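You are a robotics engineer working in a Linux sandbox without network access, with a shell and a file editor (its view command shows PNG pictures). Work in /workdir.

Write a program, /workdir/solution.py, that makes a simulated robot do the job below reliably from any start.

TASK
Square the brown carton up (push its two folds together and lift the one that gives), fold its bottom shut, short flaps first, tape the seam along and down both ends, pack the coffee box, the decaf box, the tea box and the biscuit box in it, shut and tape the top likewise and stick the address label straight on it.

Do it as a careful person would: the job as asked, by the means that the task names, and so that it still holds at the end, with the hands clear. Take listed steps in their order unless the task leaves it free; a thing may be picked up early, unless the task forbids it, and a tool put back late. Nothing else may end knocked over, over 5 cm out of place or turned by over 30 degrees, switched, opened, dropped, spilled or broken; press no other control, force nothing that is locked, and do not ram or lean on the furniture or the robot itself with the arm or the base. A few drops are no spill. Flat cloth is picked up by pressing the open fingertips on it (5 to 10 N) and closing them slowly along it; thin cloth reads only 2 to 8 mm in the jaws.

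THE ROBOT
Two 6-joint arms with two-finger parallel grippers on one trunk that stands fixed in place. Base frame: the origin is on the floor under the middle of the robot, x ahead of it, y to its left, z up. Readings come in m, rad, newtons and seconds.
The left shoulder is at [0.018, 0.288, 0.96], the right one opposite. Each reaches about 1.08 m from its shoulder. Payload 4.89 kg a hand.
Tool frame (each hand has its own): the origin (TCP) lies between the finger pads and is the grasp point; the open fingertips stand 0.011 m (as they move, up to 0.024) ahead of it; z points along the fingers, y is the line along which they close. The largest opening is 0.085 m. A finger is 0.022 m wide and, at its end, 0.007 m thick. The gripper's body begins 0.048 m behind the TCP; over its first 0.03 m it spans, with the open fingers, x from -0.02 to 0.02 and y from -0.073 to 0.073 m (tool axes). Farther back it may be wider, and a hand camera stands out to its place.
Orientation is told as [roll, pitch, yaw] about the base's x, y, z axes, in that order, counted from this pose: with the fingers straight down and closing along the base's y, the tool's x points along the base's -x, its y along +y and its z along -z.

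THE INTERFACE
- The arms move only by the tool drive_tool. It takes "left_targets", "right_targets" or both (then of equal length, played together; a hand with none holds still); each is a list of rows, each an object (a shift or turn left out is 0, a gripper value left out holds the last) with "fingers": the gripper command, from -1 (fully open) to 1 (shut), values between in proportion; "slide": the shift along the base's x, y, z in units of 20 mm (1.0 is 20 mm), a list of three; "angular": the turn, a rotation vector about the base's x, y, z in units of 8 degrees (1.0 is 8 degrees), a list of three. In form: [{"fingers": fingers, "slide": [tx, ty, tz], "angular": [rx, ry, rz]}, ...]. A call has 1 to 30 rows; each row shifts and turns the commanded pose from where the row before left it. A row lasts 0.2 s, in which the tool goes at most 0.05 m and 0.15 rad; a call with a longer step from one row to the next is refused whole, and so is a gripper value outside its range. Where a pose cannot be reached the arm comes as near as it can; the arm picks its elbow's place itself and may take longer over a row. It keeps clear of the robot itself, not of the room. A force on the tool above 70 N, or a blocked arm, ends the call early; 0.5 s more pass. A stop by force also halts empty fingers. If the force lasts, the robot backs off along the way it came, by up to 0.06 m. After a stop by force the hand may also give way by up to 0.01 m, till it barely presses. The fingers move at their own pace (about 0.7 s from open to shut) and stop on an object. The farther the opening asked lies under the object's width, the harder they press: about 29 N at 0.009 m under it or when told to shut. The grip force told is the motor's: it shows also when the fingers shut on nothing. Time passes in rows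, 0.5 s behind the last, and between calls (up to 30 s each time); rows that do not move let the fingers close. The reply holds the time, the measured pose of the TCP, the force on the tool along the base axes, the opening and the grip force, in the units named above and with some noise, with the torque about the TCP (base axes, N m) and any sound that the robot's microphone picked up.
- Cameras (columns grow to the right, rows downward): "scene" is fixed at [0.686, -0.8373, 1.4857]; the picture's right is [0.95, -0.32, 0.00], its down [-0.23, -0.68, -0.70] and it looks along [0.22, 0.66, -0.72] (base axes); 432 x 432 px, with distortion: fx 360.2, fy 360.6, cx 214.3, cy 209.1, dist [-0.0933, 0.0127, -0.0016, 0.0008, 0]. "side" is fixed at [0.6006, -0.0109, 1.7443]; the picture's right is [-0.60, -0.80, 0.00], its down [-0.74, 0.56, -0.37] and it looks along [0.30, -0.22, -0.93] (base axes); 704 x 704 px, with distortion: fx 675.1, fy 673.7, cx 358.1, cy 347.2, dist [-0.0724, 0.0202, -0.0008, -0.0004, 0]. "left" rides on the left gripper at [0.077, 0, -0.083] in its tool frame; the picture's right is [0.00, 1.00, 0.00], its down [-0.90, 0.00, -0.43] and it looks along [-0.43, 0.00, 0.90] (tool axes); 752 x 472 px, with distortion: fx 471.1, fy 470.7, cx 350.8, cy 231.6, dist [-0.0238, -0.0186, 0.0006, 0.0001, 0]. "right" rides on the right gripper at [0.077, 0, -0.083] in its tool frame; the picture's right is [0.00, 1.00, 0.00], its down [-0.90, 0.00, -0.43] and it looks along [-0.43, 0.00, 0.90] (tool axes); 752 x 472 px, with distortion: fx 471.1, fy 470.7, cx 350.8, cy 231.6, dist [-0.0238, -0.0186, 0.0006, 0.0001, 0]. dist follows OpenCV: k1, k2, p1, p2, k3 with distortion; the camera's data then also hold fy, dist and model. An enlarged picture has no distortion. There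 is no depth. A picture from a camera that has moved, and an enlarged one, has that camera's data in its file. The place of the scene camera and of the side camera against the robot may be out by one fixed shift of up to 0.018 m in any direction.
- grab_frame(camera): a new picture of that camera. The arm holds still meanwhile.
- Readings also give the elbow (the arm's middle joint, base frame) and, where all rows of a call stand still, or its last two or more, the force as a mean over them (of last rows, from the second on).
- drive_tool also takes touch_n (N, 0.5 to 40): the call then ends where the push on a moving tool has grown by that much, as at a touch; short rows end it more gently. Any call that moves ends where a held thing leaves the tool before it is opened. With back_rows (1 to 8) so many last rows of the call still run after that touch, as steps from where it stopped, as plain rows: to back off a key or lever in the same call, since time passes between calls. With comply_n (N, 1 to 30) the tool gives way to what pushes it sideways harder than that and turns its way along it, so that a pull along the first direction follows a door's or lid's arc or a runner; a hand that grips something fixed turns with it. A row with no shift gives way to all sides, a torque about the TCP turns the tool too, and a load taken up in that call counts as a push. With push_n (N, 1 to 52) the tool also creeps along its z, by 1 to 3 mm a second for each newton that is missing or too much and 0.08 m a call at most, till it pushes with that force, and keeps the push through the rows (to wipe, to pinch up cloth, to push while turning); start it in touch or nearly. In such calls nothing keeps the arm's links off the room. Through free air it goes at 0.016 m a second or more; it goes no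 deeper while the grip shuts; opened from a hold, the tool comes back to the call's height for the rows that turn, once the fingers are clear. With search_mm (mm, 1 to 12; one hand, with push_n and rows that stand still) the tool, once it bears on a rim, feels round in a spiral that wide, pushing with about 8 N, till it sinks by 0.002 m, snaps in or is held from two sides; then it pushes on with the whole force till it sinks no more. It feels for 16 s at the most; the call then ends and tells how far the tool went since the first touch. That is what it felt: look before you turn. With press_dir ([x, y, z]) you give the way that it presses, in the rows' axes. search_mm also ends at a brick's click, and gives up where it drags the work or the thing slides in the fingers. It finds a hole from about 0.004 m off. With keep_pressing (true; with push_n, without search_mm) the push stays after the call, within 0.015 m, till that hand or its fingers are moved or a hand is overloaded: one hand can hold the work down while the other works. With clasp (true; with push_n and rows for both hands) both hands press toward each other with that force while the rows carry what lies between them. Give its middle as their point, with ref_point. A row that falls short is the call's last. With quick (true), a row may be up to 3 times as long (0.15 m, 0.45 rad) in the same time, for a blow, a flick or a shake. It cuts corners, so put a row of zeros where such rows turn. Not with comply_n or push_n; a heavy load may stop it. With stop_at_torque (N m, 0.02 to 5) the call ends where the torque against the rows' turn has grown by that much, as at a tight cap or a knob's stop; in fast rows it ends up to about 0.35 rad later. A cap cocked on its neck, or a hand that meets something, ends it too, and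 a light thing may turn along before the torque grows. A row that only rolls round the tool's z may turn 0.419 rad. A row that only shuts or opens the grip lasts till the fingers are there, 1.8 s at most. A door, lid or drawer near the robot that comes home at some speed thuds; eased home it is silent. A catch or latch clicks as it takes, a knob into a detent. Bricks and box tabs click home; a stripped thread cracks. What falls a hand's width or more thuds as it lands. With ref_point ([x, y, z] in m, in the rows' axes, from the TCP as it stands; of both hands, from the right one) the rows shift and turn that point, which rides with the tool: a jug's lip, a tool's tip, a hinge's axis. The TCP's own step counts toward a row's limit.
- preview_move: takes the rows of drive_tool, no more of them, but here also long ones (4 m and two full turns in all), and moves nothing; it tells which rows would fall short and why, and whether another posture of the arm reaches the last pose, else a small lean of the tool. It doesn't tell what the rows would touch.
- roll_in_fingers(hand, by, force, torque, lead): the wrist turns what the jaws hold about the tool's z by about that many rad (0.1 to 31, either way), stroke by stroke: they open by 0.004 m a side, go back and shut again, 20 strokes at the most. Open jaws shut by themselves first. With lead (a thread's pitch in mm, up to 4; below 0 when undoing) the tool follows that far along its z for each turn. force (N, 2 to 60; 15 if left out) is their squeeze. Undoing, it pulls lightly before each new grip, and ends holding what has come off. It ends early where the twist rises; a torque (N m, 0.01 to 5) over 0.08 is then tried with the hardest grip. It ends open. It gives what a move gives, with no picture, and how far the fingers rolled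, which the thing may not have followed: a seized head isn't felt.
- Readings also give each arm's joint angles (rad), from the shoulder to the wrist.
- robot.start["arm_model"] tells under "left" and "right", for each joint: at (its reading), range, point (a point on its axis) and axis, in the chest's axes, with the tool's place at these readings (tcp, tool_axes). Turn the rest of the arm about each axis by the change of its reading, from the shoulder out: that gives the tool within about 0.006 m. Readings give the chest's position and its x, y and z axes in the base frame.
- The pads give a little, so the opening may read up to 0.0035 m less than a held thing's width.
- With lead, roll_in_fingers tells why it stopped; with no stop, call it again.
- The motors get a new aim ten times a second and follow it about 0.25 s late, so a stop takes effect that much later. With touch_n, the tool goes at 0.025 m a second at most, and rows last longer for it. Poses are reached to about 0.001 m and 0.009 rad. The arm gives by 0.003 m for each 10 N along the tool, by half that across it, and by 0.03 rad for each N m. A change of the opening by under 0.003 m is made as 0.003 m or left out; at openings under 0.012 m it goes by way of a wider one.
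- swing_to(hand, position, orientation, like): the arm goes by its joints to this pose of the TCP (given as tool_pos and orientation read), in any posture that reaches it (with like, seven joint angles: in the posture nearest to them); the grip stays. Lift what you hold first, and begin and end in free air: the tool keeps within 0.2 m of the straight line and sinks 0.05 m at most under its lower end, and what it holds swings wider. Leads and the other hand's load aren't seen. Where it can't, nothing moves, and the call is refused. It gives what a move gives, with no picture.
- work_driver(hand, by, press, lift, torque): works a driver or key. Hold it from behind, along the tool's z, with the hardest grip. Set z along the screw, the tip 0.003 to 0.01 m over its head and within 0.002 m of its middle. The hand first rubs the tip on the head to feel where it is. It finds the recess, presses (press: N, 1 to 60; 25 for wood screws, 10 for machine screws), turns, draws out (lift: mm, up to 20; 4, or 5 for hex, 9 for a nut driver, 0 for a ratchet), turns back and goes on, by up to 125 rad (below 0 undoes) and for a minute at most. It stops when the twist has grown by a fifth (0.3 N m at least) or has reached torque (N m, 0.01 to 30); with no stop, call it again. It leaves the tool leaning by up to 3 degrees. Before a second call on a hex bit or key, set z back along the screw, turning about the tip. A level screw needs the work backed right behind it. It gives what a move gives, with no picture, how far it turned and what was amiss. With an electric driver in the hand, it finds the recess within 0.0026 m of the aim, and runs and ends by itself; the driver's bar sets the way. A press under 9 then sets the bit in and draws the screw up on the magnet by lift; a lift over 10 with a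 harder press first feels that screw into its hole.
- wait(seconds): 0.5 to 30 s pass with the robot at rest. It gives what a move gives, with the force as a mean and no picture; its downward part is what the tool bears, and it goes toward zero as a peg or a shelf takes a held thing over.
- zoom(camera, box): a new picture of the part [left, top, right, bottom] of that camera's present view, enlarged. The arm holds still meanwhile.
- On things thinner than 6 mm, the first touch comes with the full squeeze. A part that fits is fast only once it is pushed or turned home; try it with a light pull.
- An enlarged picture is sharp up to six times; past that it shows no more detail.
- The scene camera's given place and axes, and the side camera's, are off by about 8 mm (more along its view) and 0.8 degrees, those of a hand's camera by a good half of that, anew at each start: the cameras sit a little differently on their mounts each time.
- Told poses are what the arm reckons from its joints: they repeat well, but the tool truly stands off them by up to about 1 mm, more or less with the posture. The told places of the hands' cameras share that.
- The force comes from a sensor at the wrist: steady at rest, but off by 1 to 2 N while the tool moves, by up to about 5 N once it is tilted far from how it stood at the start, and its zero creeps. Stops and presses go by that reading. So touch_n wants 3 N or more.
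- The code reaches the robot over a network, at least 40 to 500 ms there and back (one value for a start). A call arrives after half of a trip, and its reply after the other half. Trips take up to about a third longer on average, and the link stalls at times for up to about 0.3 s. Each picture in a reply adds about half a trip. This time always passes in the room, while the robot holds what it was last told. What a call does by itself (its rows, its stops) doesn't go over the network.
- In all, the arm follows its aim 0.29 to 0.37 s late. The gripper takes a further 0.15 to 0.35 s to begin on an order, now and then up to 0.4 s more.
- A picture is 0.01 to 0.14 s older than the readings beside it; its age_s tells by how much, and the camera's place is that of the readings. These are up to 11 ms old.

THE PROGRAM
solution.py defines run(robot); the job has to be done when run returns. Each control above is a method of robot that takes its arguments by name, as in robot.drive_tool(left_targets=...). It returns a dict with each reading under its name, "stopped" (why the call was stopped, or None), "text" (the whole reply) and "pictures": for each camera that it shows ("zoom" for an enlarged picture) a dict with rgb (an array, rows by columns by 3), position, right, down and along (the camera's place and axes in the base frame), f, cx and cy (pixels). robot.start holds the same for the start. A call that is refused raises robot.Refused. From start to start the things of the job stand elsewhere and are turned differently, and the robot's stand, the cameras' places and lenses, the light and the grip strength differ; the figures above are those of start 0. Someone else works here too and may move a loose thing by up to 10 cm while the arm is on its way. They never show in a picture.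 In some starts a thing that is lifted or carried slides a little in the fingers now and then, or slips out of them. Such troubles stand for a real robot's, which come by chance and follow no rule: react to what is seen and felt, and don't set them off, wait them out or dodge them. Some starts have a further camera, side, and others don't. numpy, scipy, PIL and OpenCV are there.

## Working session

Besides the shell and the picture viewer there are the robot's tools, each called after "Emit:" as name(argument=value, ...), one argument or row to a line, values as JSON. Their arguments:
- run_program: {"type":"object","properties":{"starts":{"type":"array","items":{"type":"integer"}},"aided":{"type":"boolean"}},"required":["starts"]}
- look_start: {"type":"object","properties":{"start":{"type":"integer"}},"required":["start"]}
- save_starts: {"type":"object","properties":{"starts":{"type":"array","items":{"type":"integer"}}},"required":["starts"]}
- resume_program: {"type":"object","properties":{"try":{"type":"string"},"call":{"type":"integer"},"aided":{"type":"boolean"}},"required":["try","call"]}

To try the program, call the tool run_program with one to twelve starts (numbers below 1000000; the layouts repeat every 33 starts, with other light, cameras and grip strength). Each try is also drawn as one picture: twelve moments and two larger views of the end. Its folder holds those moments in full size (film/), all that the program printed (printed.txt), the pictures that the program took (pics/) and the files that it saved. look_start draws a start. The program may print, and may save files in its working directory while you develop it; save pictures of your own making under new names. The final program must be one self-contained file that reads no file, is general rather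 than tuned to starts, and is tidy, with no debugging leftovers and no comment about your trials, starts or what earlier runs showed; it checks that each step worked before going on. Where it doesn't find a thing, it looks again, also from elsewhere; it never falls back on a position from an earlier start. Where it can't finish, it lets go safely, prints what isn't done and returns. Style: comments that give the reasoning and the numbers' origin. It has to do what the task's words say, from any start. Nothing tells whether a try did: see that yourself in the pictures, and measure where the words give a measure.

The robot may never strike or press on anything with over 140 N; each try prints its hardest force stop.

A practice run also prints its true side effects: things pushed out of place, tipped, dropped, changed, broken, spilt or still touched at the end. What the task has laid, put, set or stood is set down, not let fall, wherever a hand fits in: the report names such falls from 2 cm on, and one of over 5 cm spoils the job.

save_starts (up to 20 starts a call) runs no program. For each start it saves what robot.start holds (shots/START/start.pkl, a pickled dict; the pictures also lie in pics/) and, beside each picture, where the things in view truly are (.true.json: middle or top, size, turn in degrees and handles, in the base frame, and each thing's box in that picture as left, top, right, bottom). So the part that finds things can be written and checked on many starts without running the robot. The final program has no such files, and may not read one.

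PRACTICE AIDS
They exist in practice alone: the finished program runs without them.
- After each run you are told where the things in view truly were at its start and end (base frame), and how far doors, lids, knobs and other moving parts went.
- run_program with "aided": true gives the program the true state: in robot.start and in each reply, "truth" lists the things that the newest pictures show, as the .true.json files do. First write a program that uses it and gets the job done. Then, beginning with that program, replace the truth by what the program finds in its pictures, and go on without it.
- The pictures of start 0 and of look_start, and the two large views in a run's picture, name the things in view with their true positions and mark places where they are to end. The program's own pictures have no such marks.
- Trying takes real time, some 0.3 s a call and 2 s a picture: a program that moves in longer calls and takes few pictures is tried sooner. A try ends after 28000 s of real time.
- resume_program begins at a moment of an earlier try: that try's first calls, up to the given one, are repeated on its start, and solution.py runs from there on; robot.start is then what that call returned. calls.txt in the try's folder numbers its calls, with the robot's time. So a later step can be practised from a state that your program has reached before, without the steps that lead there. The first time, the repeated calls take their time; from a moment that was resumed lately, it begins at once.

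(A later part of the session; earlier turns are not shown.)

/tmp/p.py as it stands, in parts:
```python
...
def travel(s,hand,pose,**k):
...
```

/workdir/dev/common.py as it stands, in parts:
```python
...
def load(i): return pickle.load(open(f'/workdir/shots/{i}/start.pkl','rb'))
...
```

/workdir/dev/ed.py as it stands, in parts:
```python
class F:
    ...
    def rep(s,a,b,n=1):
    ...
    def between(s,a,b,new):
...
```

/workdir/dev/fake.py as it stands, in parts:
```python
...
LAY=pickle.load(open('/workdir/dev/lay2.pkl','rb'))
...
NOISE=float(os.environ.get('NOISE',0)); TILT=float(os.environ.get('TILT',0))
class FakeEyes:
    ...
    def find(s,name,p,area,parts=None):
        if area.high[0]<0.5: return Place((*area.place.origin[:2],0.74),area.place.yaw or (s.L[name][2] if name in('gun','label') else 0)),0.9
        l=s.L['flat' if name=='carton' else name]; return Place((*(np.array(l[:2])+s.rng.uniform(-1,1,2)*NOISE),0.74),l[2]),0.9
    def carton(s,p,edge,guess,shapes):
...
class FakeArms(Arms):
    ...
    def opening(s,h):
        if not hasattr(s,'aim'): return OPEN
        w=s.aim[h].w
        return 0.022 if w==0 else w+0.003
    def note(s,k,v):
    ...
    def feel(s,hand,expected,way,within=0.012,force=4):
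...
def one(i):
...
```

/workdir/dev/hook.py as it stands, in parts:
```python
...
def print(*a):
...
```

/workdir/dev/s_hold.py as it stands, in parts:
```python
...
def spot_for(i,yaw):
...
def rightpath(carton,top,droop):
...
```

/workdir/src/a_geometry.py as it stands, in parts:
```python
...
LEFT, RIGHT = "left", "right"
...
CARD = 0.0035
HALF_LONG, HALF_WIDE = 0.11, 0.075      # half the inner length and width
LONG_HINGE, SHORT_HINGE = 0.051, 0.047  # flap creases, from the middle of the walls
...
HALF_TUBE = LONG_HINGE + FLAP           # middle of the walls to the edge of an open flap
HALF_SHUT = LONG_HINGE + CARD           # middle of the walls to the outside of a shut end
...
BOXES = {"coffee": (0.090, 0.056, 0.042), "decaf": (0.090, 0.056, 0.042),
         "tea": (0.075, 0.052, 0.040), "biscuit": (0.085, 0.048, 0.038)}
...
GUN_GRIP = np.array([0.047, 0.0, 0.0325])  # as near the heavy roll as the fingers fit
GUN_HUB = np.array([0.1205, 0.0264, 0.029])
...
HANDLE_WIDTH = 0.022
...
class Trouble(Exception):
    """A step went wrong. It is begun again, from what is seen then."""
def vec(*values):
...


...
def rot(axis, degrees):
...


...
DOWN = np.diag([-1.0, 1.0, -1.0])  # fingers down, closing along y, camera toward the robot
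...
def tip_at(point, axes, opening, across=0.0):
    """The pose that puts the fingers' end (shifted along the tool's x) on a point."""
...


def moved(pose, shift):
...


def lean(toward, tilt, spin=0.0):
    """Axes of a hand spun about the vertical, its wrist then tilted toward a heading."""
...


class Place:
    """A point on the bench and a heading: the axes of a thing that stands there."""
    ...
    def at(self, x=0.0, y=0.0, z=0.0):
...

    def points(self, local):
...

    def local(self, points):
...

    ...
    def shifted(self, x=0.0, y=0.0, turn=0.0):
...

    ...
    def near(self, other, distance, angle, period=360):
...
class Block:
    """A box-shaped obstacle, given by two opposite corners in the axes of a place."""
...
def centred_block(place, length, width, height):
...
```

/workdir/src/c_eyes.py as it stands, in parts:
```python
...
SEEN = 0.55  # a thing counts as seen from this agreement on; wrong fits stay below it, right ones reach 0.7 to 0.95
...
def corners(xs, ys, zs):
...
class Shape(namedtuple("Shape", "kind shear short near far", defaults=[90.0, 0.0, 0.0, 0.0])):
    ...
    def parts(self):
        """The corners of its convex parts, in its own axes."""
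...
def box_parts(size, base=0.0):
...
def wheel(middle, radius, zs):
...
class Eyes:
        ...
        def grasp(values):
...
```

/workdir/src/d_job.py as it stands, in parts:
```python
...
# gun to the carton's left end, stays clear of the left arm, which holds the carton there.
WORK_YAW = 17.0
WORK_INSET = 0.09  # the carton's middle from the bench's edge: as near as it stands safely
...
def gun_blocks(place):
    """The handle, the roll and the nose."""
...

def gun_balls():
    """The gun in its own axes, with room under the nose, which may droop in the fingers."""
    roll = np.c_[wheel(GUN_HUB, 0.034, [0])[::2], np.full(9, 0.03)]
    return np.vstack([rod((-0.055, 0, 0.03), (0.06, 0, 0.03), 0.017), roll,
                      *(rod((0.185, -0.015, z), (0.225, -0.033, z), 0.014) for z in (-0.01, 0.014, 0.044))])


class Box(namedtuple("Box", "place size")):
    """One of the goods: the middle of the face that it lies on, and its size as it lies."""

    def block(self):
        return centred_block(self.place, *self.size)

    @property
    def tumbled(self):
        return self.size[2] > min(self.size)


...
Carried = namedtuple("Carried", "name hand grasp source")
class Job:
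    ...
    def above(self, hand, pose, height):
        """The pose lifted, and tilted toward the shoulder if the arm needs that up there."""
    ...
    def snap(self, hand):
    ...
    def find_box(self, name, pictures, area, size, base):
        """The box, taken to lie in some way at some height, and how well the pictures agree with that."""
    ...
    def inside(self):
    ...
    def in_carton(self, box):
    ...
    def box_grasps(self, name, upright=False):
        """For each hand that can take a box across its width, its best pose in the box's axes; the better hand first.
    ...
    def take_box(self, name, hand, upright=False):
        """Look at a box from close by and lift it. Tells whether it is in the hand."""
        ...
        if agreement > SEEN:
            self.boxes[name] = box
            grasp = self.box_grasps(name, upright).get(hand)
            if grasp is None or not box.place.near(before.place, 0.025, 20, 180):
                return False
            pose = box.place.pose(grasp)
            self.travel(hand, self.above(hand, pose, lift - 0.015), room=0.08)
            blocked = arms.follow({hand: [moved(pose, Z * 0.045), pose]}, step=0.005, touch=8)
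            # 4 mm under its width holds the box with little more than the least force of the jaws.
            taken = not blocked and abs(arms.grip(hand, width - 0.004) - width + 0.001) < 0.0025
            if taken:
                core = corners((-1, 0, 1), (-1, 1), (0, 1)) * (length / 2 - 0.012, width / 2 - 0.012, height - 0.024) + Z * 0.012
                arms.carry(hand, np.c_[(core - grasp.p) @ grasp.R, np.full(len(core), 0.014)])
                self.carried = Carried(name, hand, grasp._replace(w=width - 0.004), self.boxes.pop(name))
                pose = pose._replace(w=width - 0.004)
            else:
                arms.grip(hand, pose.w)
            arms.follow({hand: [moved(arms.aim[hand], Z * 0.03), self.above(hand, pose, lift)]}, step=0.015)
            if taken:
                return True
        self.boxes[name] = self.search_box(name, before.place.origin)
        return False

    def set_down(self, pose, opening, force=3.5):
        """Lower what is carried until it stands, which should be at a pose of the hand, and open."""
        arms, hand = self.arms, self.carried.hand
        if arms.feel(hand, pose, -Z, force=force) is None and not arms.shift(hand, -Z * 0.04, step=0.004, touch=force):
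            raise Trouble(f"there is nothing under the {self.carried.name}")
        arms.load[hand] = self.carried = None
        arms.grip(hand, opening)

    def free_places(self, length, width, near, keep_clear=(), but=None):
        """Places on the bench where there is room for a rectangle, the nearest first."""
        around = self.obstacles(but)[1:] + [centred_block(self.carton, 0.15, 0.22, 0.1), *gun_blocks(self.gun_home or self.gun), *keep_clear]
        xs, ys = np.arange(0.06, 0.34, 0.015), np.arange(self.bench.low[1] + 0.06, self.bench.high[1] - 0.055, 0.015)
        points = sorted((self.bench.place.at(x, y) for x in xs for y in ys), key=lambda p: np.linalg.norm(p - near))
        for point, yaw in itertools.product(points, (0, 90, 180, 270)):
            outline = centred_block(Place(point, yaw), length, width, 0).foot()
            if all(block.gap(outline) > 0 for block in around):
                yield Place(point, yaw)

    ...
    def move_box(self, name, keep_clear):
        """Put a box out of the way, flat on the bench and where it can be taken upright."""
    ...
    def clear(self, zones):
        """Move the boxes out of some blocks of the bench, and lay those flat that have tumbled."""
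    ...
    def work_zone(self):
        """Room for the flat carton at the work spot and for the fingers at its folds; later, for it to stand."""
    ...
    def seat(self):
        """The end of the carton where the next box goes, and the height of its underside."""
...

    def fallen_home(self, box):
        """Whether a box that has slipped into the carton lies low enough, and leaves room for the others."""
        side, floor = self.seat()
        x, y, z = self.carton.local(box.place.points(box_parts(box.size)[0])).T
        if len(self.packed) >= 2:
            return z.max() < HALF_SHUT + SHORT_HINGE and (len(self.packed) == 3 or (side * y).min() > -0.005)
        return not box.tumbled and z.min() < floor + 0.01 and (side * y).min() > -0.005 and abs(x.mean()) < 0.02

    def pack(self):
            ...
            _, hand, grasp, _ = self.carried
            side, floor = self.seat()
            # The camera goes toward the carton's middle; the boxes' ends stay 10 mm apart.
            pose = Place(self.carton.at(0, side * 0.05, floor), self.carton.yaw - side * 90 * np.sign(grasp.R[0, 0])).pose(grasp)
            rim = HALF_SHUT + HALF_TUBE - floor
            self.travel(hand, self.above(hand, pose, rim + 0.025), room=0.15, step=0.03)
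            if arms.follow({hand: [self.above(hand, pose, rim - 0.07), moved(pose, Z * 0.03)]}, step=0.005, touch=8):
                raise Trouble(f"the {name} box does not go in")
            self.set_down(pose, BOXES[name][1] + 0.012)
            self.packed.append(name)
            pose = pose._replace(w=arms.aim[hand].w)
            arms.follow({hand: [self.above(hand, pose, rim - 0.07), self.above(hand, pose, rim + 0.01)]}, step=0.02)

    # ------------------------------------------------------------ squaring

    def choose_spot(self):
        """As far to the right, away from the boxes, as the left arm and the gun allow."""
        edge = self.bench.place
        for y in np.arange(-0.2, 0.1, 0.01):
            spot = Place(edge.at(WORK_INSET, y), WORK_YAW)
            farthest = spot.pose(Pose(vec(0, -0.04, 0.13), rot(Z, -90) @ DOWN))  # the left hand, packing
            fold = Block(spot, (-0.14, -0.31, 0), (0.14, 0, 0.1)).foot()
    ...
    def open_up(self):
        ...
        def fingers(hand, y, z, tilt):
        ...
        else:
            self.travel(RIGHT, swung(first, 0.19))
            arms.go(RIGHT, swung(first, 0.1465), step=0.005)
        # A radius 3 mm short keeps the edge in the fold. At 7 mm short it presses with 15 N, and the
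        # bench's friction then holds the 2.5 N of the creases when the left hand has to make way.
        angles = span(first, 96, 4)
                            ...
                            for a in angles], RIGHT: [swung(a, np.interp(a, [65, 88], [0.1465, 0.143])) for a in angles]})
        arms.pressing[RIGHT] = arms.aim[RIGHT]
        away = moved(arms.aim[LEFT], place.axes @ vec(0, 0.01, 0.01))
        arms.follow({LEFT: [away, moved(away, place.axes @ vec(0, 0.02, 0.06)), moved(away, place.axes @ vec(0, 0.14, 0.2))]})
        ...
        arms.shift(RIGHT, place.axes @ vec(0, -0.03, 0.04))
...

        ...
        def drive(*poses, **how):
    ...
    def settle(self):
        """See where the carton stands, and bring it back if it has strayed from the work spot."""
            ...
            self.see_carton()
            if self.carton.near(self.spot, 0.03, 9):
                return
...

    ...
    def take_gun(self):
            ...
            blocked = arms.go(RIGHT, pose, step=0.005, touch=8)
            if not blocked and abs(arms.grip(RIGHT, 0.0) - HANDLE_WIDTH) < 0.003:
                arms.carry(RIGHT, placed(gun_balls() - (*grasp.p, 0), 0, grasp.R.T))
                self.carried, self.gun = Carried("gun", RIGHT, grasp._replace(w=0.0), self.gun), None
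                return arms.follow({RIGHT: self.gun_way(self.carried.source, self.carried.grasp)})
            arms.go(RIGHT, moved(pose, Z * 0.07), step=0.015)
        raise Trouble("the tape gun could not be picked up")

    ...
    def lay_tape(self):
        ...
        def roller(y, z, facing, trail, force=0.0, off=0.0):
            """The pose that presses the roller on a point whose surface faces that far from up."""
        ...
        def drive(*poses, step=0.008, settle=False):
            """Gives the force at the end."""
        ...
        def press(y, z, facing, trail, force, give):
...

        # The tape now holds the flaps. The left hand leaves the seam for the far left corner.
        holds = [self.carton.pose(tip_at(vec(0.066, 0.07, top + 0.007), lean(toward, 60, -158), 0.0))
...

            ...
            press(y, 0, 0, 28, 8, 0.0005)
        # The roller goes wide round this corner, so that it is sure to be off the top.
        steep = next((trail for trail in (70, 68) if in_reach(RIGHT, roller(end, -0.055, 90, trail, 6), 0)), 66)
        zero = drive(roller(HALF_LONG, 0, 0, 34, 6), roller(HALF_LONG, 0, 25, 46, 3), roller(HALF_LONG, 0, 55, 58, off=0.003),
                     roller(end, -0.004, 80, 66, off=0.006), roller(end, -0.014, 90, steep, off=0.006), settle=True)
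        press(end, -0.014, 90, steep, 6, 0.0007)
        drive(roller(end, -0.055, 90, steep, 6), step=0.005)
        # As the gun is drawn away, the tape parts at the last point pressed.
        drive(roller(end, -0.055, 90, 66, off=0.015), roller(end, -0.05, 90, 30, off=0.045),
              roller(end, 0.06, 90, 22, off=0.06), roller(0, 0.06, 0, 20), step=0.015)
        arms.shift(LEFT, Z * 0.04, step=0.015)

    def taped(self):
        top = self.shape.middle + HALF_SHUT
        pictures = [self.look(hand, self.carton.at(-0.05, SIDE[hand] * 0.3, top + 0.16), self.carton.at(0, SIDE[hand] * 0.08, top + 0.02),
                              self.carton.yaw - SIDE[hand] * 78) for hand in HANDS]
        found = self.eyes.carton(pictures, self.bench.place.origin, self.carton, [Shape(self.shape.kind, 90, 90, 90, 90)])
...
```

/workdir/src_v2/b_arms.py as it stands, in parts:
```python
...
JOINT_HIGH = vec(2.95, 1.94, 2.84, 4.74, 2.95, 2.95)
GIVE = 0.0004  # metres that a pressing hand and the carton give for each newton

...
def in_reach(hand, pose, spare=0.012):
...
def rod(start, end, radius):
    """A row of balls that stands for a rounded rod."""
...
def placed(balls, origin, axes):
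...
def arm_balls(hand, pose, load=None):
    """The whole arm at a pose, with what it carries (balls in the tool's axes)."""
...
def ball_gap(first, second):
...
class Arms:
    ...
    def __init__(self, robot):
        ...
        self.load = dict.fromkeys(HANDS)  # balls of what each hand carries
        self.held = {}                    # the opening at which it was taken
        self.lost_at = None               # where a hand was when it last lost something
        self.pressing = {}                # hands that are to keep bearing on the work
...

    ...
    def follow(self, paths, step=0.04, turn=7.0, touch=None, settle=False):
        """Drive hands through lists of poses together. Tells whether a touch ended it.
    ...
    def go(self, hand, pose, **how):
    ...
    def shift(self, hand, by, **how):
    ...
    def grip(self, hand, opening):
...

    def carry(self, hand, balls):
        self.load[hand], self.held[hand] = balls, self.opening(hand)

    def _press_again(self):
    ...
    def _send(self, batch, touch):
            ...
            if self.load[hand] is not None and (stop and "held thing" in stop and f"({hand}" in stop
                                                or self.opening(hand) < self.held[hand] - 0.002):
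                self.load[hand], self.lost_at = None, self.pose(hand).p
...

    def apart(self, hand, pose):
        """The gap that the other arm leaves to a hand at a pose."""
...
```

```bash
cd /workdir; cp -r src src_v3; cat dev/ed.py; cat > /tmp/e1.py <<'E'
exec(open('/workdir/dev/ed.py').read())
b=F('b')
b.rep('''        self.held = {}                    # the opening at which it was taken
''','''        self.empty = {}                   # the opening under which that is gone
''')
b.rep('''    def carry(self, hand, balls):
        self.load[hand], self.held[hand] = balls, self.opening(hand)
''','''    def take(self, hand, width, opening, balls):
        """Close the jaws to an opening. Tells whether they stop on a thing of that width, which is then carried.

        The pads give up to 2 mm on these things, and empty jaws end within 1 mm of what is asked.
        """
        self.empty[hand] = max(width - 0.003, opening + 0.0015)
        if self.empty[hand] < self.grip(hand, opening) < width + 0.003:
            self.load[hand] = balls
        return self.load[hand] is not None
''')
b.rep("or self.opening(hand) < self.held[hand] - 0.002):","or self.opening(hand) < self.empty[hand]):")
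d=F('d')
d.between('''            # 4 mm under its width holds''','''            else:
                arms.grip(hand, pose.w)''','''            core = corners((-1, 0, 1), (-1, 1), (0, 1)) * (length / 2 - 0.012, width / 2 - 0.012, height - 0.024) + Z * 0.012
            # 4 mm under its width holds the box with little more than the least force of the jaws.
            taken = not blocked and arms.take(hand, width, width - 0.004, np.c_[(core - grasp.p) @ grasp.R, np.full(len(core), 0.014)])
            if taken:
                self.carried = Carried(name, hand, grasp._replace(w=width - 0.004), self.boxes.pop(name))
                pose = pose._replace(w=width - 0.004)
''')
d.rep('''            if not blocked and abs(arms.grip(RIGHT, 0.0) - HANDLE_WIDTH) < 0.003:
                arms.carry(RIGHT, placed(gun_balls() - (*grasp.p, 0), 0, grasp.R.T))
''','''            if not blocked and arms.take(RIGHT, HANDLE_WIDTH, 0.0, placed(gun_balls() - (*grasp.p, 0), 0, grasp.R.T)):
''')
d.rep('''            arms.go(RIGHT, moved(pose, Z * 0.07), step=0.015)
        raise''','''            arms.grip(RIGHT, pose.w)
            arms.go(RIGHT, moved(pose, Z * 0.07), step=0.015)
        raise''')
d.between('''    def set_down(self''','''        arms.load[hand] = self.carried = None''','''    def set_down(self, pose, opening, force=3.5, lowest=0.05):
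        """Lower what is carried until it stands, at a pose of the hand or at most so much lower, and open."""
        arms, hand = self.arms, self.carried.hand
        stands = arms.feel(hand, pose, -Z, force=force) is not None or arms.shift(hand, -Z * 0.04, step=0.004, touch=force)
        if not stands or arms.aim[hand].p[2] < pose.p[2] - lowest:
            raise Trouble(f"the {self.carried.name} does not come to stand where it should")
''')
d.rep('''            self.set_down(pose, BOXES[name][1] + 0.012)
''','''            self.set_down(pose, BOXES[name][1] + 0.012, lowest=floor - CARD)  # any lower, it would stand on the bench
''')
d.rep('''centred_block(self.carton, 0.15, 0.22, 0.1), *gun_blocks(self.gun_home or self.gun), *keep_clear]
''','''centred_block(self.carton, 0.15, 0.22, 0.1), *keep_clear,
                                            Block(self.gun_home or self.gun, (-0.08, -0.08, 0), (0.24, 0.14, 0.1))]  # where the gun swings
''')
d.between('''        # The tape now holds the flaps.''','''        arms.pressing[RIGHT] = arms.aim[RIGHT]
        arms.shift(LEFT, Z * 0.04, step=0.012)''','''        steep = next((trail for trail in (70, 68) if in_reach(RIGHT, roller(end, -0.055, 90, trail, 6), 0)), 66)

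        def corner():  # the roller goes wide round the second one, so that it is sure to be off the top
            return [roller(HALF_LONG, 0, 0, 34, 6), roller(HALF_LONG, 0, 25, 46, 3), roller(HALF_LONG, 0, 55, 58, off=0.003),
                    roller(end, -0.004, 80, 66, off=0.006), roller(end, -0.014, 90, steep, off=0.006)]

        # The tape now holds the flaps. The left hand leaves the seam for the far left corner,
        # where it leans so that its arm leaves the most room for the right one.
        passing = np.vstack([arm_balls(RIGHT, pose) for pose in corner()])
        holds = [self.carton.pose(tip_at(vec(0.066, y, top + 0.007), lean(toward, 60, -158), 0.0))
                 for y in (0.07, 0.088) for toward in np.arange(45, 66, 2.5)]
        hold = max(holds, key=lambda pose: (in_reach(LEFT, moved(pose, Z * 0.04), 0.006),
                                            min(0.06, ball_gap(arm_balls(LEFT, pose), passing))))
''')
d.between('''        # The roller goes wide round this corner''','''        press(end, -0.014, 90, steep, 6, 0.0007)''','''        zero = drive(*corner(), settle=True)
''')
d.rep("if self.carton.near(self.spot, 0.03, 9):","if self.carton.near(self.spot.shifted(turn=2), 0.025, 6):  # folding turns it a little to the left")
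E
python3 /tmp/e1.py; git diff --no-index src_v3/d_job.py src/d_job.py | grep -c '^[+-]'; sed -n '/def take_box/,/def free_places/p' src/d_job.py | sed -n 14,50p
```

```text
class F:
    def __init__(s,n):
        import glob; s.p=n if '/' in n else glob.glob(f'/workdir/src/{n}_*.py')[0]; s.s=open(s.p).read()
    def rep(s,a,b,n=1):
        assert s.s.count(a)==n,(s.s.count(a),a); s.s=s.s.replace(a,b); s.save()
    def between(s,a,b,new):
        i=s.s.index(a); j=s.s.index(b,i); s.s=s.s[:i]+new+s.s[j:]; s.save()
    def save(s): open(s.p,'w').write(s.s)
0
                return False
            pose = box.place.pose(grasp)
            self.travel(hand, self.above(hand, pose, lift - 0.015), room=0.08)
            blocked = arms.follow({hand: [moved(pose, Z * 0.045), pose]}, step=0.005, touch=8)
            core = corners((-1, 0, 1), (-1, 1), (0, 1)) * (length / 2 - 0.012, width / 2 - 0.012, height - 0.024) + Z * 0.012
            # 4 mm under its width holds the box with little more than the least force of the jaws.
            taken = not blocked and arms.take(hand, width, width - 0.004, np.c_[(core - grasp.p) @ grasp.R, np.full(len(core), 0.014)])
            if taken:
                self.carried = Carried(name, hand, grasp._replace(w=width - 0.004), self.boxes.pop(name))
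                pose = pose._replace(w=width - 0.004)
            else:
                arms.grip(hand, pose.w)
            arms.follow({hand: [moved(arms.aim[hand], Z * 0.03), self.above(hand, pose, lift)]}, step=0.015)
            if taken:
                return True
        self.boxes[name] = self.search_box(name, before.place.origin)
        return False

    def set_down(self, pose, opening, force=3.5, lowest=0.05):
        """Lower what is carried until it stands, at a pose of the hand or at most so much lower, and open."""
        arms, hand = self.arms, self.carried.hand
        stands = arms.feel(hand, pose, -Z, force=force) is not None or arms.shift(hand, -Z * 0.04, step=0.004, touch=force)
        if not stands or arms.aim[hand].p[2] < pose.p[2] - lowest:
            raise Trouble(f"the {self.carried.name} does not come to stand where it should")
        arms.load[hand] = self.carried = None
        arms.grip(hand, opening)

    def free_places(self, length, width, near, keep_clear=(), but=None):bash: git: command not found
```

```bash
cd /workdir; cat > /tmp/e2.py <<'E'
exec(open('/workdir/dev/ed.py').read())
d=F('d')
d.between('''    def fallen_home(self''','''    # ------------------------------------------------------------ squaring''','''    def lies_well(self, box):
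        """Whether a box in the carton lies low enough, and leaves room for those still to come."""
        side, floor = self.seat()
        x, y, z = self.carton.local(box.place.points(box_parts(box.size)[0])).T
        aside = (side * y).min() > -0.003
        if len(self.packed) >= 2:
            return z.max() < HALF_SHUT + SHORT_HINGE and (len(self.packed) == 3 or aside)
        return not box.tumbled and z.min() < floor + 0.01 and aside and abs(x.mean()) < 0.02

    def put_in(self):
        """Set the carried box on its seat, and see how it has come to lie."""
        name, hand, grasp, _ = self.carried
        arms, (side, floor) = self.arms, self.seat()
        # The camera goes toward the carton's middle; the boxes' ends stay 10 mm apart.
        place = Place(self.carton.at(0, side * 0.05, floor), self.carton.yaw - side * 90 * np.sign(grasp.R[0, 0]))
        pose, rim = place.pose(grasp), HALF_SHUT + HALF_TUBE - floor
        self.travel(hand, self.above(hand, pose, rim + 0.025), room=0.15, step=0.03)
        if arms.follow({hand: [self.above(hand, pose, rim - 0.07), moved(pose, Z * 0.03)]}, step=0.005, touch=8):
            raise Trouble(f"the {name} box does not go in")
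        self.set_down(pose, BOXES[name][1] + 0.012, lowest=floor - CARD)  # any lower, it would stand on the bench
        self.boxes[name], pose = Box(place, BOXES[name]), pose._replace(w=arms.aim[hand].w)
        arms.follow({hand: [self.above(hand, pose, rim - 0.07), self.above(hand, pose, rim + 0.01)]}, step=0.02)
        box, agreement = self.find_box(name, [self.snap(hand)], self.inside(), BOXES[name], floor)
        if agreement > SEEN:
            self.boxes[name] = box

    def pack(self):
        """Two stacks of two on the carton's middle line: only there do the knuckles fit in."""
        self.settle()
        for name in list(BOXES)[len(self.packed):]:
            for _ in range(10):
                if self.in_carton(self.boxes[name]) and (self.lies_well(self.boxes[name]) or not self.box_grasps(name)):
                    break
                self.clear([centred_block(self.carton, 0.15, 0.22, 0.1)])
                grasps = self.box_grasps(name, upright=True)
                if not grasps:
                    self.move_box(name, [self.work_zone()])
                elif self.take_box(name, next(iter(grasps)), upright=True):
                    self.put_in()
            else:
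                raise Trouble(f"the {name} box could not be packed")
            del self.boxes[name]
            self.packed.append(name)

''')
E
python3 /tmp/e2.py
python3 - <<'E'
s=open('/workdir/dev/fake.py').read()
s=s.replace("        if area.high[0]<0.5: return","        if parts is not None and parts[0][:,2].min()>0.005: return Place((0,0,0.74),0),0.0\n        if area.high[0]<0.5: return")
s=s.replace("return 0.022 if w==0 else w+0.003","return 0.022 if w==0 else w+0.003")
open('/workdir/dev/fake.py','w').write(s)
E
NOISE=0.003 TILT=15 SEED=1 python3 dev/fake.py | cut -c1-250
```

```text
0 e=0.64 y0=-0.12 mc,mt,mb,g0,mc,dc,s lv=0.51 n=331 18s  | ok
1 e=0.48 y0=-0.15 mt,g0 lv=0.51 n=296 12s  | ok
2 e=0.58 y0=-0.19 mb,g0 lv=0.51 n=291 11s  | ok
3 e=0.49 y0=-0.18 mt,g0 lv=0.51 n=294 11s  | ok
4 e=0.60 y0=-0.16 mc,md,g0,mb lv=0.51 n=314 13s  | ok
5 e=0.53 y0=-0.09 md,mt,g0 lv=0.51 n=299 11s  | ok
6 e=0.63 y0=-0.13 mc,g0,md,dd,md lv=0.51 n=308 10s  | ok
7 e=0.58 y0=-0.19 mc,md,dd,md,g-15,mt lv=0.62 n=322 13s  | ok
8 e=0.60 y0=-0.17 mt,g0 lv=0.51 n=294 11s  | ok
9 e=0.59 y0=-0.16 mc,g0 lv=0.51 n=293 11s  | ok
10 e=0.54 y0=-0.20 g0 lv=0.51 n=284 10s  | ok
11 e=0.58 y0=-0.19 mc,mb,g0,s lv=0.51 n=311 14s  | ok
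12 e=0.60 y0=-0.07 mc,g0 lv=0.51 n=292 12s arm-obst@bring_flat:1296=-2 | ok
13 e=0.64 y0=-0.12 mc,mt,g-15 lv=0.51 n=302 13s  | ok
14 e=0.58 y0=-0.18 mc,g0,mt lv=0.51 n=303 11s  | ok
15 e=0.60 y0=-0.17 mc,g-15,mb,db,g0 lv=0.51 n=299 10s  | ok
16 e=0.53 y0=-0.20 g0 lv=0.51 n=279 9s  | ok
17 e=0.64 y0=-0.13 mc,g0 lv=0.51 n=292 12s  | ok
18 e=0.53 y0=-0.15 mc,mt,g0,mb lv=0.51 n=314 13s arm-obst@bring_flat:1296=-43 | ok
19 e=0.64 y0=-0.13 mc,g-15 lv=0.51 n=292 12s  | ok
20 e=0.59 y0=-0.12 mc,g0 lv=0.51 n=292 12s  | ok
21 e=0.64 y0=-0.12 mc,md,g0,mt lv=0.51 n=314 13s  | ok
22 e=0.56 y0=-0.08 mt,g-30,g0 lv=0.51 n=293 12s  | ok
23 e=0.58 y0=-0.19 mc,mt,g0 lv=0.52 n=305 15s  | ok
24 e=0.51 y0=-0.20 mt,mc,g0 lv=0.51 n=305 14s  | ok
25 e=0.58 y0=-0.18 mc,g0 lv=0.51 n=292 11s  | ok
26 e=0.49 y0=-0.20 mc,md,g0,mb lv=0.57 n=326 15s  | ok
27 e=0.53 y0=-0.11 mc,g0 lv=0.57 n=294 13s hand-fixed@bring_flat:1302=-2 | ok
28 e=0.60 y0=-0.15 md,g0 lv=0.51 n=290 11s  | ok
29 e=0.69 y0=-0.07 mc,mt,mb,md,g-30,s lv=0.51 n=341 19s arms@see_carton:1044=34 arms@lay_tape:1654=-18 | ok
30 e=0.53 y0=-0.19 mc,g0 lv=0.51 n=295 9s  | ok
31 e=0.55 y0=-0.12 mc,md,g0,mt lv=0.51 n=312 12s  | ok
32 e=0.64 y0=-0.13 md,mb,mt,g-15,mc lv=0.51 n=325 17s  | ok
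```

```bash
cd /workdir; cat src/[a-d]_*.py | sed -n 1650,1656p; cat > /tmp/f1.py <<'E'
import os; os.environ.update(NOISE='0.003',TILT='15',SEED='1')
exec(open('/workdir/dev/fake.py').read().split("if __name__")[0])
op=Job.park_box
def pb(s,k):
    n,h=s.carried.name,s.carried.hand; op(s,k); print('  park',n,h,np.round(s.boxes[n].place.origin[:2],3),s.boxes[n].place.yaw)
Job.park_box=pb
os_=FakeArms._send
def snd(s,batch,touch):
    r=os_(s,batch,touch)
    if s.job.carried and s.job.carried.name=='gun' and LEFT in s.pressing and s.pressing[LEFT].w==0:
        o=[]
        for row in batch:
            if RIGHT not in row: continue
            A=arm_balls(LEFT,s.aim[LEFT]); B=arm_balls(RIGHT,row[RIGHT],s.load[RIGHT]); d=np.linalg.norm(A[:,None,:3]-B[None,:,:3],axis=2)-A[:,3:]-B[:,3]; a,b=np.unravel_index(d.argmin(),d.shape)
            o.append((round(d.min()*1000),int(a),int(b),round(d[:,:len(B)-len(s.load[RIGHT])].min()*1000)))
        if o: print('   ',min(o),min(x[3] for x in o),end='')
    return r
FakeArms._send=snd
for i in (29,0): print(one(i)); print(LAY[i])
E
python3 /tmp/f1.py
```

```text
        zero = drive(*corner(), settle=True)
        press(end, -0.014, 90, steep, 6, 0.0007)
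        drive(roller(end, -0.055, 90, steep, 6), step=0.005)
        # As the gun is drawn away, the tape parts at the last point pressed.
        drive(roller(end, -0.055, 90, 66, off=0.015), roller(end, -0.05, 90, 30, off=0.045),
              roller(end, 0.06, 90, 22, off=0.06), roller(0, 0.06, 0, 20), step=0.015)
        arms.shift(LEFT, Z * 0.04, step=0.015)
  park coffee left [0.907 0.2  ] 0.0
  park tea right [ 0.742 -0.625] 0.0
  park biscuit right [ 0.742 -0.715] 90.0
  park decaf right [ 0.757 -0.82 ] 0.0
    (147, 66, 100, 171) 171    (147, 66, 100, 172) 172    (82, 66, 101, 125) 125    (82, 66, 101, 127) 127    (52, 79, 101, 91) 91    (53, 79, 102, 92) 92    (-16, 35, 80, 48) 46    (25, 35, 81, 65) 65    (28, 35, 81, 69) 69    (-18, 35, 80, 71) 59    (147, 66, 100, 172) 172    (147, 66, 100, 173) 173    (82, 66, 101, 126) 126    (83, 66, 101, 128) 128    (52, 79, 101, 95) 95    (53, 79, 102, 97) 97    (5, 35, 80, 64) 61    (48, 71, 99, 83) 83    (48, 71, 99, 87) 87    (4, 35, 80, 83) 5929 e=0.69 y0=-0.07 mc,mt,mb,md,g-30,s lv=0.51 n=341 20s arms@see_carton:1044=34 arms@lay_tape:1654=-18 | ok
{'edge': np.float64(0.685), 'left': np.float64(0.30999999999999994), 'right': np.float64(-0.9400000000000001), 'flat': (0.8357682644691906, -0.3798173037694868, -4.0), 'coffee': (0.86, 0.052, -15.0), 'decaf': (0.75, 0.17, -130.0), 'tea': (0.874, -0.061, -58.0), 'biscuit': (0.763, -0.086, -59.0), 'label': (1.04, 0.055, 21.0), 'gun': (np.float64(0.8725115511551156), np.float64(-0.6713498349834985), 0)}
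  park coffee left [0.699 0.14 ] 0.0
  park tea right [0.699 0.215] 90.0
  park biscuit left [0.804 0.155] 0.0
    (146, 66, 100, 173) 173    (147, 66, 100, 174) 174    (82, 66, 101, 127) 127    (83, 66, 101, 128) 128    (53, 79, 101, 98) 98    (53, 79, 102, 99) 99    (14, 35, 80, 67) 65    (50, 71, 99, 87) 87    (50, 71, 99, 90) 90    (13, 35, 80, 87) 71    (131, 66, 100, 165) 165    (131, 66, 101, 166) 166    (71, 66, 101, 119) 119    (72, 66, 101, 120) 120    (53, 79, 101, 103) 103    (57, 79, 102, 105) 105    (37, 35, 80, 67) 63    (54, 70, 99, 93) 93    (55, 70, 99, 96) 96    (33, 35, 80, 88) 660 e=0.64 y0=-0.12 mc,mt,mb,g0,mc,dc,s lv=0.51 n=331 16s  | ok
{'edge': np.float64(0.6400000000000001), 'left': np.float64(0.29499999999999993), 'right': np.float64(-0.9550000000000001), 'flat': (0.870049287480466, -0.35882548931412755, 27.0), 'coffee': (0.737, -0.089, 99.0), 'decaf': (0.922, 0.162, 30.0), 'tea': (0.834, -0.088, -24.0), 'biscuit': (0.715, 0.05, 2.0), 'label': (1.008, -0.134, -5.0), 'gun': (0.76, -0.62, 0)}
```

```bash
cd /workdir; cat > dev/s_hold2.py <<'E'
exec(open('/workdir/dev/s_hold.py').read().split("if __name__")[0])
for i in (29,0,1):
  for yaw in (17,20,23):
    c=spot_for(i,yaw); 
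    for top in (HALF_TUBE+HALF_SHUT,):
      for droop in (0,15):
        g=rot(Y,-droop)@DOWN; load=placed(gun_balls()[:10]-(*GUN_GRIP,0),0,g.T)
        P=rightpath(c,top,droop); B=np.vstack([arm_balls(RIGHT,p) for p in P]); G=np.vstack([placed(load,p.p,p.R) for p in P])
        res=[]
        for y,t,tilt in itertools.product((0.07,0.088),np.arange(40,70,2.5),(52,60,68)):
            p=c.pose(tip_at(vec(0.066,y,top+0.007),lean(t,tilt,-158),0.0))
            if in_reach(LEFT,moved(p,Z*0.04),0.006) and in_reach(LEFT,p,0.006):
                A=arm_balls(LEFT,moved(p,-Z*0.009)); a,b=round(ball_gap(A,B)*1000),round(ball_gap(A,G)*1000)
                res.append((min(a-30,b),a,b,y,float(t),tilt))
        res.sort(reverse=True); print(i,yaw,droop,res[:2],[r for r in res if r[-1]==60][:1])
E
python3 dev/s_hold2.py | tail -n +2
```

```text
29 17 0 [(39, 69, 50, 0.088, 55.0, 68), (36, 66, 57, 0.088, 52.5, 68)] [(36, 66, 52, 0.088, 50.0, 60)]
29 17 15 [(11, 42, 11, 0.088, 62.5, 68), (11, 41, 25, 0.088, 60.0, 68)] [(10, 40, 19, 0.088, 57.5, 60)]
29 20 0 [(48, 78, 62, 0.088, 47.5, 60), (46, 76, 60, 0.088, 52.5, 68)] [(48, 78, 62, 0.088, 47.5, 60)]
29 20 15 [(27, 57, 35, 0.088, 57.5, 68), (25, 55, 29, 0.088, 55.0, 60)] [(25, 55, 29, 0.088, 55.0, 60)]
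29 23 0 [(54, 84, 71, 0.088, 45.0, 60), (54, 84, 69, 0.088, 50.0, 68)] [(54, 84, 71, 0.088, 45.0, 60)]
29 23 15 [(35, 65, 57, 0.088, 52.5, 68), (35, 65, 45, 0.088, 55.0, 68)] [(34, 64, 39, 0.088, 52.5, 60)]
0 17 0 [(54, 84, 70, 0.088, 50.0, 68), (48, 78, 68, 0.088, 45.0, 60)] [(48, 78, 68, 0.088, 45.0, 60)]
0 17 15 [(35, 65, 46, 0.088, 55.0, 68), (33, 63, 39, 0.088, 52.5, 60)] [(33, 63, 39, 0.088, 52.5, 60)]
0 20 0 [(60, 90, 80, 0.088, 47.5, 68), (54, 84, 71, 0.088, 45.0, 60)] [(54, 84, 71, 0.088, 45.0, 60)]
0 20 15 [(44, 74, 68, 0.088, 50.0, 68), (44, 74, 56, 0.088, 52.5, 68)] [(42, 72, 60, 0.088, 47.5, 60)]
0 23 0 [(66, 96, 89, 0.088, 45.0, 68), (61, 91, 80, 0.088, 42.5, 60)] [(61, 91, 80, 0.088, 42.5, 60)]
0 23 15 [(62, 92, 77, 0.088, 47.5, 68), (55, 85, 89, 0.088, 45.0, 68)] [(55, 85, 70, 0.088, 45.0, 60)]
1 17 0 [(70, 100, 88, 0.088, 40.0, 60), (69, 99, 91, 0.088, 45.0, 68)] [(70, 100, 88, 0.088, 40.0, 60)]
1 17 15 [(51, 81, 70, 0.088, 45.0, 60), (51, 81, 67, 0.088, 50.0, 68)] [(51, 81, 70, 0.088, 45.0, 60)]
1 20 0 [(82, 112, 105, 0.088, 40.0, 68), (76, 106, 99, 0.088, 42.5, 68)] [(68, 98, 89, 0.088, 40.0, 60)]
1 20 15 [(68, 98, 87, 0.088, 45.0, 68), (67, 97, 89, 0.088, 40.0, 60)] [(67, 97, 89, 0.088, 40.0, 60)]
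1 23 0 [(83, 113, 105, 0.088, 40.0, 68), (79, 109, 108, 0.07, 40.0, 68)] [(67, 97, 88, 0.088, 40.0, 60)]
1 23 15 [(81, 111, 105, 0.088, 40.0, 68), (77, 107, 108, 0.07, 40.0, 68)] [(69, 99, 88, 0.088, 40.0, 60)]
```

```bash
cd /workdir; cat > /tmp/e3.py <<'E'
exec(open('/workdir/dev/ed.py').read())
d=F('d')
d.between('''def gun_balls():''','''class Box(''','''def gun_balls(grasp):
    """The gun in the axes of a hand that holds it, with room under the nose, which may droop in the fingers."""
    roll = np.c_[wheel(GUN_HUB, 0.034, [0])[::2], np.full(9, 0.03)]
    balls = np.vstack([rod((-0.055, 0, 0.03), (0.06, 0, 0.03), 0.017), roll,
                       *(rod((0.185, -0.015, z), (0.225, -0.033, z), 0.014) for z in (-0.01, 0.014, 0.044))])
    return placed(balls - (*grasp.p, 0), 0, grasp.R.T)


''')
d.rep("placed(gun_balls() - (*grasp.p, 0), 0, grasp.R.T))","gun_balls(grasp))")
d.rep('''        passing = np.vstack([arm_balls(RIGHT, pose) for pose in corner()])
''','''        passing = np.vstack([balls for pose in corner()
                             for balls in (arm_balls(RIGHT, pose) + (0, 0, 0, ARM_MARGIN), placed(gun_balls(grasp), pose.p, pose.R))])
''')
d.rep("min(0.06, ball_gap(arm_balls(LEFT, pose), passing))","min(0.03, ball_gap(arm_balls(LEFT, pose), passing))")
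d.rep("WORK_YAW = 17.0","WORK_YAW = 19.0")
b=F('b')
b.rep('''GIVE = 0.0004 ''','''ARM_MARGIN = 0.03  # the robot itself keeps its arms about this far apart
GIVE = 0.0004 ''')
E
python3 /tmp/e3.py; sed -i 's/s.note(.arms.,ball_gap(B\[LEFT\],B\[RIGHT\]))/s.note("arms",ball_gap(arm_balls(LEFT,s.aim[LEFT]),arm_balls(RIGHT,s.aim[RIGHT]))); s.note("loads",ball_gap(B[LEFT],B[RIGHT]))/; s/,.arms@lay_tape.:0.008//' dev/fake.py;  NOISE=0.003 TILT=15 SEED=2 python3 dev/fake.py | cut -c1-250
```

```text
0 e=0.64 y0=-0.12 mc,mt,mb,g-15,g0,s lv=0.51 n=325 22s loads@fold_long_fl:1480=-7 | ok
1 e=0.48 y0=-0.16 g0 lv=0.51 n=283 13s loads@fold_long_fl:1480=-7 | ok
2 e=0.58 y0=-0.19 mb,g0 lv=0.51 n=292 15s loads@fold_long_fl:1480=-11 arms@fold:1508=17 | ok
3 e=0.49 y0=-0.18 mt,g0 lv=0.51 n=293 15s loads@fold_long_fl:1480=-9 | ok
4 e=0.60 y0=-0.16 mc,md,g0,mb lv=0.51 n=314 17s loads@fold_long_fl:1480=-9 | ok
5 e=0.53 y0=-0.09 mt,md,g0 lv=0.51 n=300 16s loads@fold_long_fl:1480=-1 | ok
6 e=0.63 y0=-0.13 mc,g0,md,dd,md lv=0.51 n=308 14s loads@fold_long_fl:1480=-8 | ok
7 e=0.58 y0=-0.18 mc,md,dd,md,g-15,s lv=0.62 n=321 16s loads@fold_long_fl:1480=-10 arm-obst@take_box:1102=-2 arm-obst@grip:333=0 arm-obst@put_in:1235=-2 | ok
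8 e=0.60 y0=-0.17 mt,g0 lv=0.51 n=293 13s loads@fold_long_fl:1480=-10 | ok
9 e=0.59 y0=-0.17 mc,g0 lv=0.51 n=293 14s loads@fold_long_fl:1480=-10 | ok
10 e=0.54 y0=-0.20 g0 lv=0.51 n=285 13s loads@fold_long_fl:1480=-11 arms@fold:1508=16 | ok
11 e=0.58 y0=-0.18 mc,mb,g0,s lv=0.51 n=309 17s loads@fold_long_fl:1480=-10 | ok
12 e=0.60 y0=-0.07 mc,g0 lv=0.51 n=293 15s arm-obst@bring_flat:1298=-6 loads@fold_long_fl:1480=-2 | ok
13 e=0.64 y0=-0.12 mc,mt,g-15 lv=0.51 n=302 16s loads@fold_long_fl:1480=-7 | ok
14 e=0.58 y0=-0.18 mc,g0,mt lv=0.51 n=303 14s loads@fold_long_fl:1480=-10 | ok
15 e=0.60 y0=-0.17 mc,g-15,mb,db,g0 lv=0.51 n=299 16s loads@fold_long_fl:1480=-10 | ok
16 e=0.53 y0=-0.20 g0 lv=0.51 n=279 13s loads@fold_long_fl:1480=-11 arms@fold:1508=16 | ok
17 e=0.64 y0=-0.13 mc,g0 lv=0.51 n=293 15s loads@fold_long_fl:1480=-8 | ok
18 e=0.53 y0=-0.14 mc,mt,g0,mb lv=0.51 n=313 17s arm-obst@bring_flat:1298=-47 loads@fold_long_fl:1480=-6 | ok
19 e=0.64 y0=-0.12 mc,mt,g-15 lv=0.51 n=302 16s loads@fold_long_fl:1480=-7 | ok
20 e=0.59 y0=-0.12 mc,g0 lv=0.51 n=293 15s loads@fold_long_fl:1480=-6 | ok
21 e=0.64 y0=-0.12 mc,md,g0,mt lv=0.51 n=312 17s loads@fold_long_fl:1480=-7 | ok
22 e=0.56 y0=-0.08 mt,g0 lv=0.51 n=294 16s loads@fold_long_fl:1480=-1 | ok
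23 e=0.58 y0=-0.19 mc,mt,g0 lv=0.51 n=308 17s loads@fold_long_fl:1480=-11 arms@fold:1508=17 | ok
24 e=0.51 y0=-0.20 mt,g0 lv=0.51 n=291 15s loads@fold_long_fl:1480=-11 arms@fold:1508=17 | ok
25 e=0.58 y0=-0.18 mc,g0 lv=0.51 n=292 13s loads@fold_long_fl:1480=-10 | ok
26 e=0.49 y0=-0.20 mc,md,g0,mb lv=0.55 n=326 18s loads@fold_long_fl:1480=-11 arms@fold:1508=17 | ok
27 e=0.53 y0=-0.12 mc,g0 lv=0.56 n=295 15s hand-fixed@bring_flat:1304=-1 loads@fold_long_fl:1480=-4 | ok
28 e=0.60 y0=-0.15 md,g0 lv=0.51 n=290 13s loads@fold_long_fl:1480=-8 | ok
29 e=0.69 y0=-0.06 mc,md,mt,mb,g-30,s lv=0.51 n=338 22s loads@fold_long_fl:1480=-3 arms@see_carton:1046=29 | ok
30 e=0.53 y0=-0.20 mc,g0,mb lv=0.51 n=307 14s loads@fold_long_fl:1480=-11 arms@fold:1508=17 | ok
31 e=0.55 y0=-0.12 mc,md,g0,mt lv=0.51 n=316 17s loads@fold_long_fl:1480=-5 | ok
32 e=0.64 y0=-0.13 md,mb,g-15,mc lv=0.51 n=312 18s loads@fold_long_fl:1480=-8 | ok
```

```bash
cd /workdir; grep -h "out of reach" runs/04[47]_start*/log.txt | grep -v '!!!' | sed 's/^\[[0-9]*\] t[0-9]* //; s/ [LR]\[.*>> / /' | cut -c1-150 | sed 's/row [0-9]*//g; s/:[0-9]* / /' | cut -c1-110 | sort | uniq -c | sort -rn | head; grep -c "fold_long_.*out of reach" runs/04[47]_start*/log.txt | tr '\n' ' '; awk '/=== step 6/,/=== step 7/' runs/047_start39/log.txt | cut -c1-200 | sed -n 1,50p
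```

```text
     42 lay_tape>drive right hand out of reach, approached as far as the arm can:  (: the arm would meet the other arm
     18 fold_long_>travel left hand out of reach, approached as far as the arm can:  (: the arm would meet the other a
runs/044_start33/log.txt:1 runs/044_start34/log.txt:0 runs/044_start39/log.txt:0 runs/044_start45/log.txt:0 runs/044_start48/log.txt:2 runs/044_start51/log.txt:1 runs/044_start62/log.txt:0 runs/044_start73/log.txt:2 runs/047_start33/log.txt:2 runs/047_start35/log.txt:2 runs/047_start39/log.txt:2 runs/047_start44/log.txt:2 runs/047_start45/log.txt:0 runs/047_start51/log.txt:2 runs/047_start61/log.txt:2 runs/047_start62/log.txt:0 === step 6 shut and tape the top at call 276 cpu 28 real 887
[277] t738 look>travel:923 L[625 10 1121]e[-1 -0 0]F[-0 -1 -2]w85.2
[278] PIC left see_carton>look:947
[279] t740 look>travel:923 R[625 -274 1120]e[-0 0 -0]F[0 0 0]w85.2
[280] PIC right see_carton>look:947
   carton (0.722 -0.132 17.4) -> (0.722 -0.132 17.4) upright [90.  0.  0.  0.] err 0,-2,0.4 0.85 kbf=90 ktf=1 kw=91 fbf=90 ftf=0 lbf=90 ltf=0 lw=89 rbf=90 rtf=-0 rw=89
[281] t743 fold_short>travel:923 L[673 25 919]e[0 0 0]F[0 -0 -2]w39.6
[282] t747 fold_short>travel:923 R[771 -289 919]e[-0 -0 1]F[1 0 1]w39.6
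[283] t753 fold>fold_short:1433 L[705 -76 873]e[0 -0 1]F[1 0 1]w39.6 R[740 -188 873]e[-0 0 1]F[-0 0 3]w40.0
[284] t754 fold>fold_short:1435 L[694 -40 871]e[0 -0 2]F[1 -2 2]w40.0 R[740 -189 873]e[-0 -0 1]F[-0 -0 3]w40.0
[285] t757 fold>fold_short:1437 L[694 -40 871]e[0 -0 2]F[-0 0 2]w40.0 R[747 -213 963]e[-1 -1 -0]F[1 1 1]w39.6
[286] t764 fold_short>travel:923 L[694 -40 871]e[0 -0 2]F[-0 0 2]w40.0 R[756 -182 1001]e[-1 -0 0]F[-0 1 0]w84.8
[287] t770 fold_short>travel:923 L[694 -40 871]e[0 -0 2]F[-0 0 2]w40.0 R[769 -146 1005]e[-0 -0 0]F[0 1 0]w84.8
[288] t772 fold_short>travel:923 L[694 -40 871]e[0 -0 2]F[-0 0 2]w40.0 R[770 -143 956]e[-0 -0 0]F[-0 0 1]w84.8
[289] t776 fold>fold_short:1448 L[693 -40 869]e[-0 -0 0]F[1 -0 -3]w39.6 R[762 -120 855]e[0 -1 2]F[-0 -2 5]w86.0
[290] t777 fold>fold_short:1451 L[680 3 922]e[-0 0 -0]F[-0 -0 -2]w39.6 R[762 -120 855]e[-0 -0 2]F[-1 -2 4]w86.0
[291] t783 fold_long_>travel:923 L[623 -91 969]e[3 4 -3]F[1 -1 -2]w0.0 R[762 -120 855]e[-0 -0 2]F[-0 -1 4]w86.0 >> left hand out of reach, approached as far as the arm can: row 25 (row 25: the arm wou
[292] t784 travel>_press_aga:364 R[762 -120 855]e[-0 -0 2]F[-0 -1 4]w86.0
[293] t785 fold_long_>travel:923 L[620 -96 972]e[-0 -0 -0]F[0 0 -1]w0.0 R[762 -120 855]e[-0 -0 2]F[-1 -2 4]w86.0
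[294] t788 fold_long_>feel:337 L[620 -95 941]e[0 0 14]F[0 -1 0]w0.0 R[763 -120 856]e[0 -0 3]F[1 -1 3]w86.0 >> TOUCH
[295] t789 feel>_press_aga:364 R[762 -119 854]e[0 0 1]F[-0 -1 5]w86.0
[296] t796 fold>fold_long_:1470 L[677 -78 878]e[1 1 3]F[3 -0 4]w0.0 R[762 -120 852]e[-0 -0 -1]F[0 -0 2]w85.2
[297] t797 fold>fold_long_:1470 L[675 -79 872]e[1 0 3]F[3 1 5]w0.0 R[762 -120 852]e[-0 -0 -1]F[-0 0 1]w84.8
[298] t799 seal>fold:1488 L[675 -79 872]e[1 0 3]F[3 0 4]w0.0 R[762 -119 962]e[-0 0 -1]F[-0 0 -0]w84.8
[299] t801 seal>fold:1489 L[646 -88 971]e[-1 -1 -0]F[0 -1 -2]w0.0
[300] t808 fold_long_>travel:923 R[797 -133 971]e[-0 -0 -2]F[-0 0 0]w0.0
[301] t810 fold_long_>travel:923 R[806 -138 973]e[0 -1 -2]F[0 1 0]w0.0
[302] t813 fold_long_>feel:337 R[806 -138 942]e[0 -0 13]F[0 1 1]w0.0 >> stopped in row 11 (right hand): the force on the tool change
[303] t820 fold>fold_long_:1470 R[745 -156 883]e[-0 0 2]F[-3 0 5]w0.0
[304] t821 fold>fold_long_:1470 R[745 -156 877]e[-0 0 2]F[-2 1 4]w0.0
[305] t824 seal>fold:1493 R[777 -146 974]e[-0 -0 -0]F[-1 1 -0]w0.0
[306] t828 look>travel:923 L[626 10 1121]e[0 0 0]F[0 -1 -1]w85.2
[307] PIC left see_carton>look:947
[308] t831 look>travel:923 R[625 -274 1121]e[-0 -0 0]F[0 1 1]w85.2
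[309] PIC right see_carton>look:947
   carton (0.722 -0.132 17.4) -> (0.733 -0.132 17.6) upright [90. 88. 48. 48.] err -0,-2,0.6 0.92 ktf=43 kw=91 fbf=90 ftf=41 lbf=90 ltf=87 lw=89 rbf=90 rtf=87 rw=89
[310] t835 look>travel:923 R[817 -579 981]e[-1 -0 0]F[0 1 0]w85.2
[311] PIC right take_gun>look:947
   find gun (0.807 -0.609 32.4) err -0,-1,0.4 0.96 
[312] t838 take_gun>travel:923 R[846 -584 832]e[-0 1 -1]F[-0 0 0]w50.0
[313] t841 seal>take_gun:1543 R[846 -584 773]e[-0 -0 0]F[-0 0 0]w50.0
[314] t844 take_gun>grip:332 R[846 -584 773]e[-0 -0 0]F[-1 1 2]w22.0
[315] t849 seal>take_gun:1547 R[841 -534 985]e[-1 -0 0]F[3 0 -1]w22.0T[-20 72 37]
[316] t856 lay_tape>travel:923 R[821 -329 955]e[-0 0 0]F[3 1 -1]w22.0T[1 65 8]
[317] t858 lay_tape>travel:923 R[780 -293 983]e[-0 0 0]F[3 0 -1]w22.0T[-3 61 11]
[318] t860 look>travel:923 L[730 -134 1079]e[0 -0 1]F[1 -1 -2]w85.2 R[780 -293 984]e[-0 0 1]F[3 0 -0]w22.0T[-6 64 10]
[319] PIC left see_gun>look:947
   gun_grasp True (array([-1.125,  1.125,  4.5  ]), 0.753055214881897)
[320] t862 hold_seam>travel:923 L[705 -44 945]e[0 0 0]F[1 0 -1]w64.4 R[780 -293 984]e[-0 0 1]F[3 -0 -1]w22.0T[-5 63 19]
[321] t865 lay_tape>hold_seam:1502 L[706 -44 871]e[1 0 6]F[1 -0 9]w64.8 R[780 -293 984]e[-0 0 1]F[3 0 -1]w22.0T[-6 62 12]
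```

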